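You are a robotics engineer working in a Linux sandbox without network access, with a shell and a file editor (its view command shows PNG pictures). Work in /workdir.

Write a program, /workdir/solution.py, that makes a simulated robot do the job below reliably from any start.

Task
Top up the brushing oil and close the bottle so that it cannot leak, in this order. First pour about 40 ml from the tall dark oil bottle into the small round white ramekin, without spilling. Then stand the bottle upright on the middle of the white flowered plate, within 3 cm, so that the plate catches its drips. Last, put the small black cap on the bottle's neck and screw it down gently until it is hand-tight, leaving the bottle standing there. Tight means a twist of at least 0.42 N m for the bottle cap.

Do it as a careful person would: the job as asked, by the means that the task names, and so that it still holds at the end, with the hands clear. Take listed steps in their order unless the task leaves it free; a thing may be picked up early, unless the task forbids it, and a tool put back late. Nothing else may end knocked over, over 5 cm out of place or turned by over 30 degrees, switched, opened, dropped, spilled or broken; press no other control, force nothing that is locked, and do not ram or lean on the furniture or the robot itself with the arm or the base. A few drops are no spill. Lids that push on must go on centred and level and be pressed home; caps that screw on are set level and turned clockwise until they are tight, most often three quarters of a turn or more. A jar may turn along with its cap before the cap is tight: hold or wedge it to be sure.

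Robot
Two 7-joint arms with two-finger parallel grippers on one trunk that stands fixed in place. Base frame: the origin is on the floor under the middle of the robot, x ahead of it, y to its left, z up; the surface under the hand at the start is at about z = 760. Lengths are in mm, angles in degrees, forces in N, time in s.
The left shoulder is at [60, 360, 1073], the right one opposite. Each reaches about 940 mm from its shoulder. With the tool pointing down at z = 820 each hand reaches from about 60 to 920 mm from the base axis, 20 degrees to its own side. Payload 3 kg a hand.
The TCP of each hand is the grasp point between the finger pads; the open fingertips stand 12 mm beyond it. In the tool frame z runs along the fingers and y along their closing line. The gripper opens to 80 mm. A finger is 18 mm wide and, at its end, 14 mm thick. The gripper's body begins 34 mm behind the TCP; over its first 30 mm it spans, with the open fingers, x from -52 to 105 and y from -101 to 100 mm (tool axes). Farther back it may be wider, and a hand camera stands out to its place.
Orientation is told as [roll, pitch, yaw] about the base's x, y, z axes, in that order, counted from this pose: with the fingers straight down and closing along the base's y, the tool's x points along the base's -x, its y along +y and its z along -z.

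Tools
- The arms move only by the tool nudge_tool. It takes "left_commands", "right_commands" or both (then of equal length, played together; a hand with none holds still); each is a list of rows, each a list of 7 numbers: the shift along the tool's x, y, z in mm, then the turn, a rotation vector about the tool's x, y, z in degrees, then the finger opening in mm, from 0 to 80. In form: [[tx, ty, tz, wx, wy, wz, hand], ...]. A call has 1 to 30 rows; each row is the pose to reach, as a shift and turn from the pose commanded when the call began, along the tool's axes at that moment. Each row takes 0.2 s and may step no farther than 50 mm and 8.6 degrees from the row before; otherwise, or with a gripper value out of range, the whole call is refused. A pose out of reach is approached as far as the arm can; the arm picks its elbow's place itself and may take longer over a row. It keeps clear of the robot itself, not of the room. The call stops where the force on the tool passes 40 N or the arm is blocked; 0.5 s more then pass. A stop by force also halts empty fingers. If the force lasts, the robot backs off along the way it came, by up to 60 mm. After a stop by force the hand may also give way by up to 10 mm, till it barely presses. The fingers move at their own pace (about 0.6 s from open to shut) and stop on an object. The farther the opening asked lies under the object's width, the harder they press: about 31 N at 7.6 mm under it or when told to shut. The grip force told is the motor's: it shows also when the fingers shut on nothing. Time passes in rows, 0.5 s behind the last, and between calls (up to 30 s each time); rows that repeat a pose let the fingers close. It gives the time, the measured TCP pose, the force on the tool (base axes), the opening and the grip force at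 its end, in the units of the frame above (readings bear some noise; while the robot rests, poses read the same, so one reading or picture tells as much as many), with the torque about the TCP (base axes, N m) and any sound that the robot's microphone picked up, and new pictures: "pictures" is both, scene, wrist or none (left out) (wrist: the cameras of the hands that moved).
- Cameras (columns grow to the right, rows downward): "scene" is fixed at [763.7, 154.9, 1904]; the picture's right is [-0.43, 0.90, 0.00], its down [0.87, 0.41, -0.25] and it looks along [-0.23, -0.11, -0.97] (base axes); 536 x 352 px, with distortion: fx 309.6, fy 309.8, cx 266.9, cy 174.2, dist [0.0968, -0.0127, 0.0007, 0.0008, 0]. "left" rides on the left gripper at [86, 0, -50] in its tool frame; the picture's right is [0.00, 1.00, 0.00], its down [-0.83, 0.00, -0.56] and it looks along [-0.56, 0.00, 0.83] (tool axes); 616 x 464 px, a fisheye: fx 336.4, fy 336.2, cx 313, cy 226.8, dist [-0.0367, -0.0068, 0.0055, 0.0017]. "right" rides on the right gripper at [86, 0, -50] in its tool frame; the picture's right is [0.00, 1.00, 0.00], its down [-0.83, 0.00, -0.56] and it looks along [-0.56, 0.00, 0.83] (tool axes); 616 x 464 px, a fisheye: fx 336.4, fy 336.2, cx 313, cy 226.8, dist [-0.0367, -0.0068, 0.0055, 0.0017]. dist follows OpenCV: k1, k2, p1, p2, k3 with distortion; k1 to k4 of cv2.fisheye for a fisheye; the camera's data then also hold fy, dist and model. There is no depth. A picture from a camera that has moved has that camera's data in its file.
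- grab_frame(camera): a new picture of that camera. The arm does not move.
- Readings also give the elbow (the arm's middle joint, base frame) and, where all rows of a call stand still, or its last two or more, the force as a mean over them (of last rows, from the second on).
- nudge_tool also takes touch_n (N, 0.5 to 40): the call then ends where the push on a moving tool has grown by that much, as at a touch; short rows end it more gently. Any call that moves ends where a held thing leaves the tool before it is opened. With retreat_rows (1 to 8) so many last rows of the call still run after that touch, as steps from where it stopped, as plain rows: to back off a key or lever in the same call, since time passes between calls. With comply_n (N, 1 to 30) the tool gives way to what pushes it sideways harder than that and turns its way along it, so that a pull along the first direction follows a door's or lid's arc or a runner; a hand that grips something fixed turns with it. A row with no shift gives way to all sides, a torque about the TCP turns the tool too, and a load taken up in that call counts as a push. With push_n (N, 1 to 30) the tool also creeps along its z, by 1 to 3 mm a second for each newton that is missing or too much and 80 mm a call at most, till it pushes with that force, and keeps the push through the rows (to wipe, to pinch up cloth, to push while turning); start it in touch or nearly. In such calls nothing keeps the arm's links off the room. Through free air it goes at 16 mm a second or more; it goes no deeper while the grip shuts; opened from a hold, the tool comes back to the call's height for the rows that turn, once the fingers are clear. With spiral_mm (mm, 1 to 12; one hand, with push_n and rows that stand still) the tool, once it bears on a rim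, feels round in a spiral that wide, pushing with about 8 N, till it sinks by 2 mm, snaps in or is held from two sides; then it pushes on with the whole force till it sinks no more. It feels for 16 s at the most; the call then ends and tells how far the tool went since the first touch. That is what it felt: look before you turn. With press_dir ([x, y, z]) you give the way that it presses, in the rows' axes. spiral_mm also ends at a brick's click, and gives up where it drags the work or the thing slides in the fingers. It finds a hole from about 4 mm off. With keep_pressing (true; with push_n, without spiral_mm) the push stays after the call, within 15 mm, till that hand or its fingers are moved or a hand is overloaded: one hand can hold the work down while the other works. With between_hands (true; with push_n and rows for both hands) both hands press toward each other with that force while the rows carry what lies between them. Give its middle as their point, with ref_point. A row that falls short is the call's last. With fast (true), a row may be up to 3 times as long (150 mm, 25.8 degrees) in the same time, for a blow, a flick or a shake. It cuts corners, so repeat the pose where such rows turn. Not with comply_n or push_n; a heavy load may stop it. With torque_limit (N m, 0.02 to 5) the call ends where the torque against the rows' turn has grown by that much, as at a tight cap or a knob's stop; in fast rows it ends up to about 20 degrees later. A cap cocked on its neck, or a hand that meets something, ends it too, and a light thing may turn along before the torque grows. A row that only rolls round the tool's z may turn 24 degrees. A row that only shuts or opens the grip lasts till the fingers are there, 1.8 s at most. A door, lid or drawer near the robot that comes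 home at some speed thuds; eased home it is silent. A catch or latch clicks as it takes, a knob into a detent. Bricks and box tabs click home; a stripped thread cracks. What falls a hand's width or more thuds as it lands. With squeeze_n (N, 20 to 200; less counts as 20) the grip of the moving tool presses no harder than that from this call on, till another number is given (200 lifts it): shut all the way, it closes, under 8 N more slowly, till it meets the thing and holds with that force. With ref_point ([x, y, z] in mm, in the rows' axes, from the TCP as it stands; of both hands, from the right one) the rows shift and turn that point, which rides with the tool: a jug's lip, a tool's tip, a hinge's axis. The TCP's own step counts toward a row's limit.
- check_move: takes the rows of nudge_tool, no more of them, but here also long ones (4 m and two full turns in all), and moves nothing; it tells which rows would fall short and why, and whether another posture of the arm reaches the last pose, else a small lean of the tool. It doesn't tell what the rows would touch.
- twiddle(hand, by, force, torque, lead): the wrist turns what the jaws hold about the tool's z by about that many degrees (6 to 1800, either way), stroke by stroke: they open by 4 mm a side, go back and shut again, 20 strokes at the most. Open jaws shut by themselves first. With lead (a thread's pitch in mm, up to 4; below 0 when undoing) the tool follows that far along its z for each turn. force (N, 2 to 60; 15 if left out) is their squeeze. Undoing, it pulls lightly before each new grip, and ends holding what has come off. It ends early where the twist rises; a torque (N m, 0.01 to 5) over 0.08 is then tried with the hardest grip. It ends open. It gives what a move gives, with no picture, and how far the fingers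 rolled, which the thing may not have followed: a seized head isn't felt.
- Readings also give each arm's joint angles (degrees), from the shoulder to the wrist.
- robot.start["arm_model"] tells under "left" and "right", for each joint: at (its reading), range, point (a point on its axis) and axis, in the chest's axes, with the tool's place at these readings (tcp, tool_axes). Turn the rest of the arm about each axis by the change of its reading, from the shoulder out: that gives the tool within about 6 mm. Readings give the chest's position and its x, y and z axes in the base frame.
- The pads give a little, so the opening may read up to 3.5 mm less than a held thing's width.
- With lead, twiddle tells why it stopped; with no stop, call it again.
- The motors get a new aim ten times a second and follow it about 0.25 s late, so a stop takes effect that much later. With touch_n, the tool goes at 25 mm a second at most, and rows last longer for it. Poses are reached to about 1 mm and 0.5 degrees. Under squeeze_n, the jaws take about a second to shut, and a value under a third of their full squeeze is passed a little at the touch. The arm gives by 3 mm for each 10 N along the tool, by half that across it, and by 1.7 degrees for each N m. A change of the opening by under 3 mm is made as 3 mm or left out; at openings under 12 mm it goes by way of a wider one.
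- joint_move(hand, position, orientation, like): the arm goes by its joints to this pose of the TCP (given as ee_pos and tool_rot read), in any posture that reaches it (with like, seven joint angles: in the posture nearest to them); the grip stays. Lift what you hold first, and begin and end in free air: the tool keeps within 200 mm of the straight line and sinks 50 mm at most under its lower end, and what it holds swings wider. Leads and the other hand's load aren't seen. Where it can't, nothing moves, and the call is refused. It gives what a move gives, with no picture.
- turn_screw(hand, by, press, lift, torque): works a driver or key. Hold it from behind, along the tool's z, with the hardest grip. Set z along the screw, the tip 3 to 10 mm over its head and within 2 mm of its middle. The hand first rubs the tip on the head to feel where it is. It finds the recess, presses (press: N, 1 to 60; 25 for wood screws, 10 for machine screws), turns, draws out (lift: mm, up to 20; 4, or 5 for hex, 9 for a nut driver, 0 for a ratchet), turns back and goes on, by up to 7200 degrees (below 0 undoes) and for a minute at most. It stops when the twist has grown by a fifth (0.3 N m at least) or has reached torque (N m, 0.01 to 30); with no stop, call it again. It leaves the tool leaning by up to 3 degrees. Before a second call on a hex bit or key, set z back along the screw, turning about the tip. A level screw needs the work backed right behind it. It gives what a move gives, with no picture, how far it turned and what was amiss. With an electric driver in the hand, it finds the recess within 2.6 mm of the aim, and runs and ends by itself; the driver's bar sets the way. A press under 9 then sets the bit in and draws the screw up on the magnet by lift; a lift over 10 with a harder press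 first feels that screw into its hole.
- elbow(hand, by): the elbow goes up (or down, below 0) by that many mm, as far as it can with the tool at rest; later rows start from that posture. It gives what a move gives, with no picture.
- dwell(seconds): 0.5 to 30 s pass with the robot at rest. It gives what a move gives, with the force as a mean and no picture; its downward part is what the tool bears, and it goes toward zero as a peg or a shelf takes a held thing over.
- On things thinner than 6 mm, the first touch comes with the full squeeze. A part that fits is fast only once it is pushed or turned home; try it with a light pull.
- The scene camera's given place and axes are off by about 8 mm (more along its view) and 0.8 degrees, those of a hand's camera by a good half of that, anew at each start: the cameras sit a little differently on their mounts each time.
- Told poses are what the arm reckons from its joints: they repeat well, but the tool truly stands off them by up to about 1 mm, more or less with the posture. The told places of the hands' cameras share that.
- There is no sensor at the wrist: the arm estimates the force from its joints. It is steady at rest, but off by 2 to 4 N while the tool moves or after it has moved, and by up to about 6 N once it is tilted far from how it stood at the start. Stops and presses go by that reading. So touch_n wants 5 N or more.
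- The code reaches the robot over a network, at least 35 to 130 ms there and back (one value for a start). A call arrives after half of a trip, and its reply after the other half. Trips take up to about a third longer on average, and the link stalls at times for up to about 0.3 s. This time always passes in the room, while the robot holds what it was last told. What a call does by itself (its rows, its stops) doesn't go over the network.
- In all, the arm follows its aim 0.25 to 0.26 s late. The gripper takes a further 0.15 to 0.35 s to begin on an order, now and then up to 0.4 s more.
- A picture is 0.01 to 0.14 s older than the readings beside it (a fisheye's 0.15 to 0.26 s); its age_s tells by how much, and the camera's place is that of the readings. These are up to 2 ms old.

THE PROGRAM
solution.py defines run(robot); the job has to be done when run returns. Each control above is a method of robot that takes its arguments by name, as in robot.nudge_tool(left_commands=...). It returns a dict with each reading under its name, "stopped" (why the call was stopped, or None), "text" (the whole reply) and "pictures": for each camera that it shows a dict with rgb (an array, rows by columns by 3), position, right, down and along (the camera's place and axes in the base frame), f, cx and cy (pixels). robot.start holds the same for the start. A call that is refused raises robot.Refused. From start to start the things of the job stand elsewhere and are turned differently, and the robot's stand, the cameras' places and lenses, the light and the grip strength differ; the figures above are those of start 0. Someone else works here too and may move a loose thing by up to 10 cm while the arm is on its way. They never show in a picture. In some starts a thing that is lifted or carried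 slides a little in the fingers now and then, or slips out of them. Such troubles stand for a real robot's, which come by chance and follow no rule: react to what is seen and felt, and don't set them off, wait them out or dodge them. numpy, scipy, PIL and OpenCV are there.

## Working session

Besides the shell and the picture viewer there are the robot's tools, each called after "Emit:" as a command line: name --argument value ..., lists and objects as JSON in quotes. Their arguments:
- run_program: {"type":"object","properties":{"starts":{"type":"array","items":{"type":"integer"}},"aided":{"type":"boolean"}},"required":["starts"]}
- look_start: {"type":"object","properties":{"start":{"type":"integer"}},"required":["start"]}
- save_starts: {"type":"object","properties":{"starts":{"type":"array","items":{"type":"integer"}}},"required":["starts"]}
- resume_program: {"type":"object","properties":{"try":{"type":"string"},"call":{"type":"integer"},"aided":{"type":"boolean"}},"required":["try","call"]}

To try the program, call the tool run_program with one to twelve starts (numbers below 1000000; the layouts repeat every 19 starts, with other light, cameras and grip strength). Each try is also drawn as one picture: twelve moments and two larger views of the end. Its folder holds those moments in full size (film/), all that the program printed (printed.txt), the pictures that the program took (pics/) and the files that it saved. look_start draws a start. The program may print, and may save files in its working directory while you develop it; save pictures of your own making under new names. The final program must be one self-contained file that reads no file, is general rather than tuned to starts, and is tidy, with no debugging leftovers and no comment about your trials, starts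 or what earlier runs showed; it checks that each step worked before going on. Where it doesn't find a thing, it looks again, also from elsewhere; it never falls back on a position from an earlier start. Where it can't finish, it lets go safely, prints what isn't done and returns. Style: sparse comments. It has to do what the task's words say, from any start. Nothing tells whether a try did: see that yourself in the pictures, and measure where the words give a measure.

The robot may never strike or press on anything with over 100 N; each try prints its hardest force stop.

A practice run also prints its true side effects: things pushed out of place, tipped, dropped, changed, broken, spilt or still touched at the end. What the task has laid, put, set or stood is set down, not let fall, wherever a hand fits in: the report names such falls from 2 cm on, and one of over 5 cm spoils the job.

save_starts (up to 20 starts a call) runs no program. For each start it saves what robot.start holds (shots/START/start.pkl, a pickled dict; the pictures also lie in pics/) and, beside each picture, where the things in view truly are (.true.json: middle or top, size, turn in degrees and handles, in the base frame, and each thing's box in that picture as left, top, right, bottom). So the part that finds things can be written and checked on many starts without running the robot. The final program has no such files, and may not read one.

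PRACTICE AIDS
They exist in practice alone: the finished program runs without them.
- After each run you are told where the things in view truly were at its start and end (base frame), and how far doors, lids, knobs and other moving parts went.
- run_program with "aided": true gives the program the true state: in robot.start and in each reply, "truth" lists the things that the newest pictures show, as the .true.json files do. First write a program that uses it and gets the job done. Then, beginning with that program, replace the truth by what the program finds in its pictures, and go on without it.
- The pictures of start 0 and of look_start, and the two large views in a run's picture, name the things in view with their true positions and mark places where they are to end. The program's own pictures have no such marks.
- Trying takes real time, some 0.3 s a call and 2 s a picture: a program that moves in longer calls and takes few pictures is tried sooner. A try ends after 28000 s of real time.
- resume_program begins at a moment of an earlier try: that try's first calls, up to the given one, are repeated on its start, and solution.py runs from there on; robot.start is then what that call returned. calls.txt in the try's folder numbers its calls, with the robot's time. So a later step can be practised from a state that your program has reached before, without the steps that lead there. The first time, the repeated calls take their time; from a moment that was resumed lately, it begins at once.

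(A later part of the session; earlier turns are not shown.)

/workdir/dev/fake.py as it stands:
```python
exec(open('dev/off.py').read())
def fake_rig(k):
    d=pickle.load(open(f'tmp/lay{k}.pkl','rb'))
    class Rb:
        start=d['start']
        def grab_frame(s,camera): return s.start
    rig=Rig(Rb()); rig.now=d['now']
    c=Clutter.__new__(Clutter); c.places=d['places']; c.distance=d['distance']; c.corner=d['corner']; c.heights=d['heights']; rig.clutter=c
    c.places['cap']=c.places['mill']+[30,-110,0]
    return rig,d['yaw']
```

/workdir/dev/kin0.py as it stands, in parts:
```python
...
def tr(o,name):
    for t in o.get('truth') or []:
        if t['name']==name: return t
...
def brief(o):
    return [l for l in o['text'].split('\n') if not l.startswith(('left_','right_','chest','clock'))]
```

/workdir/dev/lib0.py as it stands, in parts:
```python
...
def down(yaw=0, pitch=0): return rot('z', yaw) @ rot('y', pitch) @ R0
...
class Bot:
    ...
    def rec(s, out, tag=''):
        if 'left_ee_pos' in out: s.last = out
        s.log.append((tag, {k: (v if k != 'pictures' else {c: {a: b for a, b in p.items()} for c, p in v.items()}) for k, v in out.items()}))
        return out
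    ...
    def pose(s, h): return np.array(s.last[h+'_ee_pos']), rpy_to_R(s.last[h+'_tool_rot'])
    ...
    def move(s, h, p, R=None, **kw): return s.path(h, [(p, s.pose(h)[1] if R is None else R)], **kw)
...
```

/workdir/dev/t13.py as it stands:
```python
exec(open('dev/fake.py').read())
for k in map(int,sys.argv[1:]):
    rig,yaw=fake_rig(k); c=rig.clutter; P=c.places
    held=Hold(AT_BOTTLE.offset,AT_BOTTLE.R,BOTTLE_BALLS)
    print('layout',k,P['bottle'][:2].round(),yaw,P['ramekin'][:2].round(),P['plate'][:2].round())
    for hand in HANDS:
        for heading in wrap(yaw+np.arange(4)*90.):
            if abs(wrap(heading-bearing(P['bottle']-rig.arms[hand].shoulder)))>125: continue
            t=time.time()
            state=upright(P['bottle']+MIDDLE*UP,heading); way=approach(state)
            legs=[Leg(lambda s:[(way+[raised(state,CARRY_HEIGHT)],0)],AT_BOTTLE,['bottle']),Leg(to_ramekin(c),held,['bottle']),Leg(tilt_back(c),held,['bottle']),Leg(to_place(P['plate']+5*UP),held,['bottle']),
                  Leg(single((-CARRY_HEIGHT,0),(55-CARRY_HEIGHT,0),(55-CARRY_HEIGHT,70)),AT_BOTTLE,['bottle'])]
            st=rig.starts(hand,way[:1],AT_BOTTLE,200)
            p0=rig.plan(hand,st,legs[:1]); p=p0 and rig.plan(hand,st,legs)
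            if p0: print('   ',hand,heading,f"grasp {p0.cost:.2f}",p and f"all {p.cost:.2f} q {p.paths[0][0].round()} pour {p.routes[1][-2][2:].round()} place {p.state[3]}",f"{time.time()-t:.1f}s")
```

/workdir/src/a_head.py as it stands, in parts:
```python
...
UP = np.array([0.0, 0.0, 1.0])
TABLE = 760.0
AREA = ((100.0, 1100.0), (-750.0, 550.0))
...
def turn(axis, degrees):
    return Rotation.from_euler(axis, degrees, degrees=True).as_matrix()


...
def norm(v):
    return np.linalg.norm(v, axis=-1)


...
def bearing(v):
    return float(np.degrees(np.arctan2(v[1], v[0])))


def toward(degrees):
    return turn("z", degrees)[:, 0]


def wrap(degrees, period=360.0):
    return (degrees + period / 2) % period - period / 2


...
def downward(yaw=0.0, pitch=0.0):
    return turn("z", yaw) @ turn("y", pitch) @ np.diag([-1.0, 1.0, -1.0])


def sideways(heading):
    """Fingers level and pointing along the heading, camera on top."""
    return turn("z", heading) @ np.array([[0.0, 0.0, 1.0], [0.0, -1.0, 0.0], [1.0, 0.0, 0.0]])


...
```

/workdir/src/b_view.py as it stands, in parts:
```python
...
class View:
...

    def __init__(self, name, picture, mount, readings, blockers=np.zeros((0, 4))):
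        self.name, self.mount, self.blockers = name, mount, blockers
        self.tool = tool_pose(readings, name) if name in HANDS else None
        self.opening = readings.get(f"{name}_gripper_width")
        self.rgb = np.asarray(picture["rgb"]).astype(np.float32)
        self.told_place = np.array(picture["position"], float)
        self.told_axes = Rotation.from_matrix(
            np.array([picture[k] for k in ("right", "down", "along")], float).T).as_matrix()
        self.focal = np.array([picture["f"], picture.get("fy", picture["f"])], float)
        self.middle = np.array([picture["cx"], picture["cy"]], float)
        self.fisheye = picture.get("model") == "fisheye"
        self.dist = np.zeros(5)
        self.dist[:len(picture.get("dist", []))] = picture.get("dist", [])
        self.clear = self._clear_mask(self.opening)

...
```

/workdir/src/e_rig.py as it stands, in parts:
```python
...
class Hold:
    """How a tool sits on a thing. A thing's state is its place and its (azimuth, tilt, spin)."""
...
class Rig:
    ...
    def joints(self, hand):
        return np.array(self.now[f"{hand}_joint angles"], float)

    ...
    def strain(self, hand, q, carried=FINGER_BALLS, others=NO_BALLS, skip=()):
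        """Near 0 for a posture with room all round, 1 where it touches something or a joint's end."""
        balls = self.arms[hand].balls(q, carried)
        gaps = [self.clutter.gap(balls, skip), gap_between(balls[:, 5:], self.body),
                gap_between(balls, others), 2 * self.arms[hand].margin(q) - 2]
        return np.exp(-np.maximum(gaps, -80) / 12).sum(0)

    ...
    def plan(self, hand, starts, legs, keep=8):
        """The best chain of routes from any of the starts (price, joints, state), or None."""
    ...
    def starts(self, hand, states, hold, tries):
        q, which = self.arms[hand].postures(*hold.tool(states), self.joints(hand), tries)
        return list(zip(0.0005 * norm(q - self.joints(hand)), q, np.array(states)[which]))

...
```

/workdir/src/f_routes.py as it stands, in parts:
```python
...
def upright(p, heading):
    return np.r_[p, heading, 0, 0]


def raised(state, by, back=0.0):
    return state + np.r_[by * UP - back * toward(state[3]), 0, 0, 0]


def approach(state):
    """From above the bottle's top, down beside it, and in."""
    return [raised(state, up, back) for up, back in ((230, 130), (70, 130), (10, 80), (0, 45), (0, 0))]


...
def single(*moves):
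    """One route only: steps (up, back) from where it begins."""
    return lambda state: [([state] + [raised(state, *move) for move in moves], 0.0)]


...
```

```bash
cd /workdir && sed -i 's/^TABLE = 760.0/NO_BALLS = np.zeros((0, 4))\nTABLE = 760.0/' src/a_head.py && sed -i 's/blockers=np.zeros((0, 4))/blockers=NO_BALLS/' src/b_view.py && export OMP_NUM_THREADS=1 OPENBLAS_NUM_THREADS=1 && (python3 dev/t13.py 0 1 2 3 4 5 6 7 8 9 > tmp/a.txt & python3 dev/t13.py 10 11 12 13 14 15 16 17 18 > tmp/b.txt; wait; cat tmp/a.txt tmp/b.txt)
```

```text
layout 0 [747. 184.] -22.0 [ 385. -246.] [387.  53.]
    left 68.0 grasp 0.58 all 2.04 q [ 33.  46.  17.  67. -92. 116. -66.] pour [ 848. -100.   90.   40.] place 75.0 0.9s
    right 68.0 grasp 0.60 all 1.59 q [ 16.  22.  12. 100. 119.  48.  44.] pour [848. 240.  90.   0.] place 330.0 1.2s
layout 1 [812. -41.] 139.0 [ 441. -475.] [443. -88.]
    right 49.0 grasp 0.98 all 1.82 q [-13.  12.  26. 115. 126.  47.  37.] pour [848. 300.  90. -40.] place 300.0 1.2s
layout 2 [832. -59.] -128.0 [ 380. -204.] [605.   9.]
    left -38.0 grasp 0.98 all 1.71 q [-20.  26.  51. 103. 160.  27.  -2.] pour [ 848. -100.   90.    0.] place -75.0 0.8s
    right -38.0 grasp 0.17 all 0.82 q [ 63.  41. -28.  79. -79.  73. -64.] pour [ 848. -100.   90.    0.] place -60.0 1.1s
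    right 52.0 grasp 1.00 all 1.70 q [ -1.  15.  10. 111. 120.  53.  43.] pour [848. 260.  90.   0.] place 330.0 1.1s
layout 3 [762. -32.] 8.0 [ 230. -376.] [ 306. -151.]
    left 8.0 grasp 0.19 all 1.90 q [  71.   16.  -28.  111. -109.   56.  -46.] pour [ 848. -140.   90.   40.] place 0.0 0.8s
    right 8.0 grasp 0.28 all 1.17 q [ -65.  -30.   91.  122. -145.   28.   -0.] pour [ 848. -240.   90.   40.] place -120.0 1.0s
    right 98.0 grasp 0.61 all 1.40 q [-18.  48.  27.  67.  69.  89.  70.] pour [848. 140.  90.  40.] place 180.0 1.3s
layout 4 [736. -17.] -110.0 [ 312. -171.] [517. -37.]
    left -20.0 grasp 1.41 all 4.51 q [  75.   -1.  -42.  128. -159.   39.  -17.] pour [908. -40.  90.  40.] place 45.0 0.8s
    right -20.0 grasp 0.11 all 0.74 q [  56.   15.   -6.  112. -101.   73.  -51.] pour [ 848. -140.   90.    0.] place -75.0 1.2s
    right 70.0 grasp 0.81 all 1.59 q [-17.  13.  24. 116. 103.  66.  48.] pour [848. 200.  90.   0.] place 150.0 1.1s
layout 5 [749. -32.] 23.0 [ 347. -262.] [413.  12.]
    left 23.0 grasp 0.35 all 1.16 q [  41.   25.   14.   98. -102.   82.  -57.] pour [ 848. -100.   90.   40.] place 60.0 0.9s
layout 6 [830.  51.] 111.0 [ 337. -212.] [629.  91.]
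    left 21.0 grasp 0.95 all 2.48 q [  37.   22.    4.  101. -108.   67.  -53.] pour [ 848. -140.   90.   40.] place 45.0 0.9s
layout 7 [718. -12.] 69.0 [ 358. -274.] [534.   4.]
    left -21.0 grasp 1.77 all 5.05 q [  86.   -5.  -52.  131. -160.   41.  -20.] pour [908. -60.  90.  40.] place 45.0 0.8s
    right 69.0 grasp 0.95 all 1.58 q [  8.   8.  -1. 120. 108.  69.  48.] pour [848. 220.  90.   0.] place 315.0 1.3s
    right -21.0 grasp 0.11 all 0.71 q [  56.   14.   -4.  113. -100.   76.  -52.] pour [ 848. -140.   90.    0.] place -45.0 1.2s
layout 8 [875. -69.] -44.0 [ 335. -335.] [374. -61.]
    left -44.0 grasp 0.41 all 0.99 q [ 19.  25.   5.  94. 141.  34.  32.] pour [ 848. -140.   90.    0.] place -150.0 0.8s
    right 46.0 grasp 1.13 all 1.85 q [-21.  22.  35. 104. 122.  40.  36.] pour [848. 140.  90.   0.] place 165.0 1.1s
layout 9 [774. -65.] 21.0 [ 371. -119.] [598. -29.]
    left 21.0 grasp 0.23 all 2.20 q [ 73.  33. -27.  90. -88.  66. -58.] pour [848. 100.  90. -40.] place 15.0 0.8s
layout 10 [840. -43.] -166.0 [ 385. -412.] [485.  25.]
    left 14.0 grasp 0.38 all 1.03 q [  19.   33.   32.   92. -119.   73.  -59.] pour [848. -80.  90.   0.] place 45.0 0.9s
    right 14.0 grasp 1.81 all 2.66 q [  74.   17.  -52.  112. -163.   32.   -1.] pour [848. -80.  90. -40.] place -30.0 0.7s
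layout 11 [798. -65.] 45.0 [ 403. -441.] [495. -71.]
    right 45.0 grasp 1.01 all 1.77 q [-18.   7.  31. 121. 131.  46.  34.] pour [848. 120.  90.   0.] place 315.0 1.1s
layout 12 [852. -32.] 112.0 [ 333. -206.] [547.  19.]
    left 22.0 grasp 0.64 all 2.27 q [  11.   46.   50.   82. -127.   88.  -68.] pour [ 848. -120.   90.   40.] place 75.0 0.8s
layout 13 [757. -46.] 48.0 [ 324. -341.] [ 410. -137.]
    left -42.0 grasp 0.58 all 1.50 q [-12.   7.  39. 120. 154.  38.  17.] pour [ 852. -140.   90.    0.] place -150.0 0.7s
    right 48.0 grasp 0.82 all 1.63 q [-31.   2.  44. 127. 131.  49.  35.] pour [848. 140.  90.   0.] place 120.0 1.1s
    right -42.0 grasp 0.11 all 0.79 q [ 54.  34.  -5.  84. -86.  91. -62.] pour [ 848. -100.   90.  -40.] place -75.0 1.2s
layout 14 [791. -17.] -135.0 [ 331. -315.] [330. -30.]
    left -45.0 grasp 1.56 all 2.92 q [-32.  16.  56. 115. 140.  36.  20.] pour [ 868. -140.   90.    0.] place -165.0 0.8s
    left 45.0 grasp 1.28 all 2.35 q [  29.   69.   61.   49. -142.  115.  -83.] pour [ 848. -120.   90.   40.] place 15.0 0.9s
    right -45.0 grasp 1.53 all 2.37 q [ 68.  52. -32.  63. -66.  84. -72.] pour [ 848. -120.   90.    0.] place -75.0 1.2s
    right 45.0 grasp 0.97 all 1.71 q [-27.  10.  46. 119. 137.  41.  27.] pour [848. 120.  90.  40.] place 180.0 1.1s
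layout 15 [699.  67.] -53.0 [ 430. -299.] [500.  -0.]
    left -53.0 grasp 1.48 all 3.32 q [-10.  -6.  18. 137. 124.  59.  40.] pour [ 872. -120.   90.   40.] place -90.0 0.8s
    left 37.0 grasp 0.45 all 1.13 q [ 29.  22.  29. 105. -97.  98. -55.] pour [848. -60.  90.   0.] place 30.0 0.9s
layout 16 [835. -81.] 14.0 [315.  31.] [526.  11.]
    left 14.0 grasp 0.57 all 1.18 q [  31.   35.   21.   85. -114.   71.  -61.] pour [848. 100.  90.   0.] place 45.0 1.1s
layout 17 [828. -61.] 3.0 [ 280. -297.] [441. -87.]
    left 3.0 grasp 0.16 all 1.21 q [  45.   23.   -4.  100. -118.   52.  -47.] pour [ 848. -140.   90.   40.] place 60.0 0.8s
    right 3.0 grasp 0.21 all 1.01 q [  82.   17.  -57.  115. -139.   35.  -20.] pour [ 848. -100.   90.  -40.] place -90.0 1.1s
    right 93.0 grasp 1.07 all 1.80 q [-26.  66.  55.  50.  43.  80.  81.] pour [848. 220.  90. -40.] place 165.0 1.2s
layout 18 [800. -24.] -148.0 [292. -73.] [556.  10.]
    left 32.0 grasp 0.50 all 1.83 q [ 68.  41. -27.  77. -79.  73. -65.] pour [848. 120.  90. -40.] place 45.0 0.9s
    right 32.0 grasp 2.28 all 3.08 q [-24.   9.  47. 119. 163.  35.   7.] pour [848. 180.  90.   0.] place 135.0 0.7s
```

```bash
cd /workdir && cat > dev/t14.py <<'EOF'
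exec(open('dev/fake.py').read())
pitch=float(sys.argv[1]); rng=np.random.default_rng(1)
AT=Hold((-4,0,CARRY_GRIP-MIDDLE),turn('y',pitch)@sideways(0))
res=[]
for n in range(76):
    k=n%19
    rig,yaw=fake_rig(k); c=rig.clutter; P=c.places
    if n>=19:
        while True:
            p=P['bottle']+toward(rng.uniform(0,360))*rng.uniform(30,100)
            if c.gap(np.array([[[*p[:2],TABLE+60,36]]]),['bottle'])[0]>15 and norm(p-P['plate'])>140: break
        P['bottle']=p; yaw=rng.uniform(0,90)
    best={}
    for hand in HANDS:
        for heading in wrap(yaw+np.arange(4)*90.):
            if abs(wrap(heading-bearing(P['bottle']-rig.arms[hand].shoulder)))>125: continue
            state=upright(P['bottle']+MIDDLE*UP,heading); way=approach(state)
            p0=rig.plan(hand,rig.starts(hand,way[:1],AT,200),[Leg(lambda s:[(way+[raised(state,CARRY_HEIGHT)],0)],AT,['bottle'])])
            if p0: best[hand]=min(best.get(hand,9),p0.cost)
    res.append([best.get(h,9) for h in HANDS])
res=np.array(res); print(pitch,'right',res[:19,1].round(1)); print(np.sort(res.min(1))[-20:].round(1),(res[:,1]<1.2).mean())
EOF
export OMP_NUM_THREADS=1 OPENBLAS_NUM_THREADS=1; python3 dev/t14.py 0 & python3 dev/t14.py 7; wait
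```

```text
0.0 right [0.6 1.  0.2 0.3 0.1 9.  9.  0.1 1.1 9.  1.8 1.  9.  0.1 1.  9.  9.  0.2 2.3]
[0.6 0.6 0.6 0.6 0.6 0.6 0.6 0.7 0.7 0.9 0.9 1.  1.  1.  1.  1.  1.1 1.6 9.  9. ] 0.6710526315789473
7.0 right [0.2 0.5 0.1 0.3 0.1 9.  9.  0.1 0.6 9.  2.  0.6 9.  0.1 0.5 9.  9.  0.2 9. ]
[0.3 0.3 0.3 0.3 0.4 0.4 0.4 0.4 0.5 0.5 0.5 0.5 0.5 0.6 0.6 0.6 0.6 1.6 9.  9. ] 0.6973684210526315
```

```bash
cd /workdir && python3 - <<'EOF'
s=open('dev/t14.py').read()
s=s.replace("    res.append(","""    if min(best.values(),default=9)>1.5:
        print(k,P['bottle'].round(),round(yaw),P['mill'].round())
        for hand in HANDS:
            for heading in wrap(yaw+np.arange(4)*90.):
                state=upright(P['bottle']+MIDDLE*UP,heading); way=approach(state)
                out=[]
                for s_ in (way[0],way[1],way[-1]):
                    st=rig.starts(hand,[s_],AT,300)
                    if st:
                        q=np.array([x[1] for x in st]); e=rig.strain(hand,q,skip=['bottle']); out.append(f"{e.min():.2f} {q[e.argmin()].round()}")
                if out: print('  ',hand,round(heading),*out)
    res.append(""")
open('dev/t14b.py','w').write(s)
EOF
export OMP_NUM_THREADS=1 OPENBLAS_NUM_THREADS=1; python3 dev/t14b.py 7
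```

```text
6 [895.  68. 760.] 41 [771. 241. 760.]
   left 41 0.01 [-111.  -68.  114.   56.  -27.   60.  -87.] 0.02 [ 63.  72. -49.  56. -42.  62. -71.]
   left -49 0.00 [-29.  30.  47.  96. 102.  29.  48.] 1.43 [-25.  44.  42.  96. 111.  34.  27.] 30.10 [ 21.  62. -10.  63. 130.  45.  46.]
   right 41 0.01 [  7.  30.  23.  85. 134.  18.  31.] 0.04 [-11.  50.  43.  86. 144.  24.  -2.]
1 [878. -74. 760.] 11 [769. 141. 760.]
   left 11 0.00 [  24.   37.   24.   80. -111.   61.  -67.] 0.00 [  37.   47.    7.   80. -112.   59.  -50.]
   left -79 0.01 [-17.  60.  55.  60.  44.  50.  82.] 0.24 [ 30.  67. -40.  60. 125.  84.  66.]
   right 11 0.12 [ -37.   29.   66.  108. -150.   35.  -51.] 0.73 [  49.   31.  -29.  109. -161.   38.    1.] 0.61 [  54.   75.  -57.   63. -154.   17.   32.]
6 [890. 113. 760.] 75 [771. 241. 760.]
   left -15 0.41 [ -55.   66.   89.  110. -158.   37.  -84.]
   right 75 0.01 [ 43.  61. -57.  61. 133.  80.  81.] 0.01 [ 36.  67. -41.  61. 130.  76.  66.]
   right -15 0.01 [ 75.  63. -63.  63. -36.  37. -85.] 0.08 [  22.   67.   43.   62. -132.   77.  -67.]
7.0 right [0.2 0.5 0.1 0.3 0.1 9.  9.  0.1 0.6 9.  2.  0.6 9.  0.1 0.5 9.  9.  0.2 9. ]
[0.3 0.3 0.3 0.3 0.4 0.4 0.4 0.4 0.5 0.5 0.5 0.5 0.5 0.6 0.6 0.6 0.6 1.6 9.  9. ] 0.6973684210526315
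```

```bash
cd /workdir && cat > dev/t15.py <<'EOF'
exec(open('dev/fake.py').read())
KN=np.array([(0,s*44,-26,12) for s in (-1,1)],float)
for k in [0,1,3,4,6,7,8,13]:
    rig,yaw=fake_rig(k); c=rig.clutter; P=c.places; P['bottle']=P['plate']
    print(k,P['cap'].round())
    for hand in HANDS:
        out=[]
        for lean in (0,8,-8,16,-16,22,-22,28,-28,35,-35):
            hold=Hold((0,0,15+abs(lean)/10),downward(0,lean),fingers=KN)
            st=rig.starts(hand,[upright(P['cap']+190*UP,y) for y in range(-180,180,10)],hold,6)
            p=rig.plan(hand,st,[Leg(single((-190,0)),hold,['cap'])])
            if p: out.append(f"{lean}: {p.cost:.2f} yaw {p.state[3]:.0f} q4 {p.joints[3]:.0f}/{p.paths[0][:,3].min():.0f}")
        print('  ',hand,*out,sep=' | ')
EOF
export OMP_NUM_THREADS=1 OPENBLAS_NUM_THREADS=1; time python3 dev/t15.py
```

```text
0 [852. 230. 760.]
   | left | 8: 0.63 yaw -120 q4 44/44 | -8: 0.59 yaw 60 q4 41/41 | 16: 0.36 yaw -130 q4 56/56 | -16: 0.42 yaw 50 q4 55/55 | 22: 0.24 yaw -130 q4 59/59 | -22: 0.75 yaw 50 q4 59/59 | 28: 0.22 yaw -130 q4 61/61 | -28: 1.74 yaw 50 q4 61/61 | 35: 0.22 yaw -130 q4 63/63
   | right
1 [799.  31. 760.]
   | left | -8: 1.97 yaw -40 q4 50/50 | 16: 1.11 yaw -130 q4 40/40 | -16: 0.91 yaw 40 q4 49/49 | 22: 0.98 yaw -140 q4 52/52 | -22: 0.98 yaw 40 q4 53/53 | 28: 1.12 yaw -150 q4 61/61 | -28: 1.81 yaw 40 q4 55/55 | 35: 1.22 yaw -150 q4 63/63
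   | right | 16: 1.01 yaw -140 q4 45/45 | -16: 0.83 yaw 50 q4 46/46 | 22: 1.07 yaw -140 q4 55/55 | -22: 0.91 yaw 50 q4 57/57 | 28: 1.17 yaw -150 q4 61/61 | -28: 1.75 yaw 50 q4 63/63 | 35: 1.27 yaw -150 q4 65/65
3 [752.  30. 760.]
   | left | 0: 1.04 yaw 60 q4 59/59 | 8: 1.28 yaw 110 q4 66/66 | -8: 0.64 yaw 50 q4 63/63 | 16: 0.42 yaw -120 q4 63/63 | -16: 0.73 yaw 50 q4 67/67 | 22: 0.30 yaw -130 q4 67/67 | -22: 0.79 yaw 50 q4 68/68 | 28: 0.21 yaw -130 q4 67/67 | -28: 1.79 yaw 40 q4 75/75 | 35: 0.21 yaw -130 q4 66/66
   | right | 0: 1.26 yaw 150 q4 39/38 | 8: 0.69 yaw 140 q4 47/47 | -8: 0.61 yaw 50 q4 60/60 | 16: 0.88 yaw -140 q4 68/68 | -16: 0.38 yaw 50 q4 71/71 | 22: 0.58 yaw -140 q4 73/73 | -22: 0.72 yaw 50 q4 76/76 | 28: 0.41 yaw -140 q4 76/76 | -28: 1.72 yaw 50 q4 80/80 | 35: 0.37 yaw -140 q4 78/78
4 [800.  81. 760.]
   | left | 8: 1.66 yaw -110 q4 45/44 | -8: 1.46 yaw 80 q4 40/37 | 16: 2.14 yaw -110 q4 42/42 | -16: 1.55 yaw 70 q4 42/42
   | right
6 [801. 131. 760.]
   | left | 0: 1.41 yaw -40 q4 56/56 | 8: 1.24 yaw -110 q4 58/58 | -8: 1.67 yaw -110 q4 53/52 | 16: 1.37 yaw -140 q4 66/66 | -16: 1.92 yaw -30 q4 79/79 | 22: 1.47 yaw -150 q4 72/72 | -22: 1.76 yaw -40 q4 83/83 | 28: 2.29 yaw -100 q4 39/39
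   | right
7 [848. 132. 760.]
   | left | -8: 1.84 yaw -40 q4 37/37 | 16: 1.05 yaw -140 q4 42/42 | -16: 1.25 yaw -40 q4 54/54 | 22: 0.61 yaw -140 q4 49/49 | -22: 1.78 yaw -40 q4 65/65 | 28: 0.40 yaw -140 q4 53/53 | -28: 2.70 yaw 20 q4 65/65 | 35: 0.39 yaw -130 q4 48/48
   | right
8 [851.  79. 760.]
   | left | -16: 1.51 yaw -40 q4 41/41 | 22: 2.34 yaw -150 q4 36/36 | -22: 1.80 yaw -40 q4 55/55 | 28: 1.57 yaw -150 q4 45/45 | -28: 2.07 yaw 30 q4 46/46 | 35: 1.12 yaw -150 q4 50/50
   | right
13 [849.  31. 760.]
   | left | -22: 1.95 yaw -40 q4 44/44 | 35: 1.97 yaw -160 q4 45/45
   | right | 35: 1.12 yaw -150 q4 42/42
real	0m6.601s
user	0m6.508s
sys	0m0.088s
```

```bash
cd /workdir && cat > dev/e10.py <<'EOF'
def run(robot):
    b = Bot(robot)
    def rep(tag):
        g=robot.grab_frame(camera='left'); t=tr(g,'bottle cap'); u=tr(g,'olive oil bottle')
        print(tag,o['left_ee_pos'],o['left_contact_force'],t and (t['centre'],t['tilt']),u and (u['centre'],u['tilt']),[x[:90] for x in brief(o) if 'allow' not in x and 'row' not in x])
    R=down(10)
    for d in [(0,1.5),(0,2.5),(0,3.5),(0,5),(2,0),(3.5,0),(-3.5,0)]:
        c=np.array([386+d[0],53+d[1],0.])
        o=b.move('left',c+[0,0,1092],R,v=10); o=b.move('left',c+[0,0,1088],R,v=10)
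        o=b.rec(robot.nudge_tool(left_commands=[[0,0,i,0,0,0,0] for i in range(1,22)],touch_n=6)); rep(f'touch{d}')
        if o['left_ee_pos'][2]>1077:
            o=b.rec(robot.nudge_tool(left_commands=[[0,0,0,0,0,0,0]]*5,push_n=8,spiral_mm=6)); rep('   spiral')
        o=b.move('left',b.pose('left')[0]+[0,0,18],R,v=3)
EOF
cat dev/lib0.py dev/kin0.py dev/e10.py > solution.py
```

```text
(no output)
```

Emit:
resume_program --try "007_start0" --call 24 --aided true

```text
start 0: the program ran to its end; ended at 132 s after 49 calls; force stops 0; side effects: oil bottle is still touched; oil bottle/cap is still touched; picture: runs/014_start0/film.png
truly, at the start (base frame, mm): olive oil bottle middle [745.0, 185.0, 913.0], turned -22.0 degrees; oil dish middle [384.0, -246.0, 783.0], turned 65.0 degrees; plate top [385.0, 54.0, 765.0], turned -171.0 degrees
truly, at the end (base frame, mm): olive oil bottle middle [387.0, 51.0, 918.0], turned 10.0 degrees; oil dish middle [384.0, -246.0, 783.0], turned 65.0 degrees; bottle cap middle [387.0, 51.0, 1088.0], turned -45.0 degrees; flowered plate middle [385.0, 54.0, 769.0], turned -171.0 degrees; mozzarella piece middle [632.0, -145.0, 794.0], turned -80.0 degrees; mozzarella piece middle [649.0, -115.0, 790.0], turned -100.0 degrees; mozzarella piece middle [634.0, -169.0, 795.0], turned -87.0 degrees; mozzarella piece middle [653.0, -142.0, 791.0], turned -92.0 degrees; mozzarella piece middle [663.0, -135.0, 778.0], turned -104.0 degrees; wooden spoon middle [370.0, 400.0, 768.0], turned -90.0 degrees; square bowl middle [684.0, -135.0, 804.0], turned -90.0 degrees; mozzarella piece middle [671.0, -163.0, 801.0], turned -56.0 degrees; mozzarella piece middle [647.0, -185.0, 784.0], turned -98.0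 degrees; mozzarella piece middle [664.0, -192.0, 805.0], turned -89.0 degrees; mozzarella piece middle [678.0, -163.0, 786.0], turned -84.0 degrees; mozzarella piece middle [695.0, -149.0, 774.0], turned -90.0 degrees
touch(0, 1.5) [387.2, 54.4, 1085.1] [0.2, 2.4, -0.1] ([387.0, 55.0, 1080.0], 0) ([386.0, 53.0, 918.0], 0) []
   spiral [385.7, 52.2, 1074.9] [0.8, 1.7, 0.4] ([386.0, 53.0, 1070.0], 0) ([386.0, 53.0, 918.0], 0) ['the left tool went since the first touch: [-1.6, -2.1, -10.0]']
touch(0, 2.5) [386.2, 54.9, 1085.3] [-0.5, 0.8, -0.3] ([387.0, 56.0, 1080.0], 0) ([386.0, 53.0, 918.0], 0) []
   spiral [385.5, 52.6, 1075.0] [1.0, 1.0, 1.0] ([386.0, 53.0, 1070.0], 0) ([386.0, 53.0, 918.0], 0) ['the left tool went since the first touch: [-1.0, -2.2, -10.1]']
touch(0, 3.5) [386.4, 56.1, 1085.2] [0.5, 0.8, 1.2] ([387.0, 57.0, 1080.0], 0) ([386.0, 53.0, 918.0], 0) []
   spiral [385.9, 51.9, 1075.0] [1.2, -1.1, 0.2] ([386.0, 53.0, 1070.0], 0) ([386.0, 53.0, 918.0], 0) ['the left tool went since the first touch: [-0.8, -3.8, -10.1]']
touch(0, 5) [385.9, 58.2, 1085.2] [-0.3, 1.1, -0.5] ([386.0, 59.0, 1080.0], 1) ([386.0, 52.0, 918.0], 0) []
   spiral [385.9, 51.2, 1075.0] [0.9, 0.9, -1.7] ([386.0, 52.0, 1070.0], 0) ([386.0, 52.0, 918.0], 0) ['the left tool went since the first touch: [-0.4, -6.6, -10.0]']
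touch(2, 0) [388.3, 52.9, 1085.1] [-0.3, 0.4, 0.3] ([388.0, 54.0, 1080.0], 0) ([387.0, 52.0, 918.0], 0) []
   spiral [386.3, 51.0, 1074.9] [-0.7, 0.8, 0.2] ([387.0, 52.0, 1070.0], 0) ([387.0, 52.0, 918.0], 0) ['the left tool went since the first touch: [-2.1, -1.6, -10.1]']
touch(3.5, 0) [389.6, 53.4, 1085.2] [0.3, 1.1, 0.8] ([390.0, 54.0, 1080.0], 0) ([387.0, 52.0, 918.0], 0) []
   spiral [386.8, 51.5, 1075.1] [-2.0, -0.6, -0.5] ([387.0, 52.0, 1070.0], 0) ([387.0, 52.0, 918.0], 0) ['the left tool went since the first touch: [-3.1, -1.9, -10.1]']
touch(-3.5, 0) [383.3, 52.6, 1085.6] [-1.5, 0.4, 0.4] ([383.0, 53.0, 1080.0], 1) ([387.0, 51.0, 918.0], 0) []
   spiral [387.0, 50.5, 1075.1] [-0.4, -0.7, 0.0] ([387.0, 51.0, 1070.0], 0) ([387.0, 51.0, 918.0], 0) ['the left tool went since the first touch: [3.6, -1.8, -10.0]']
```

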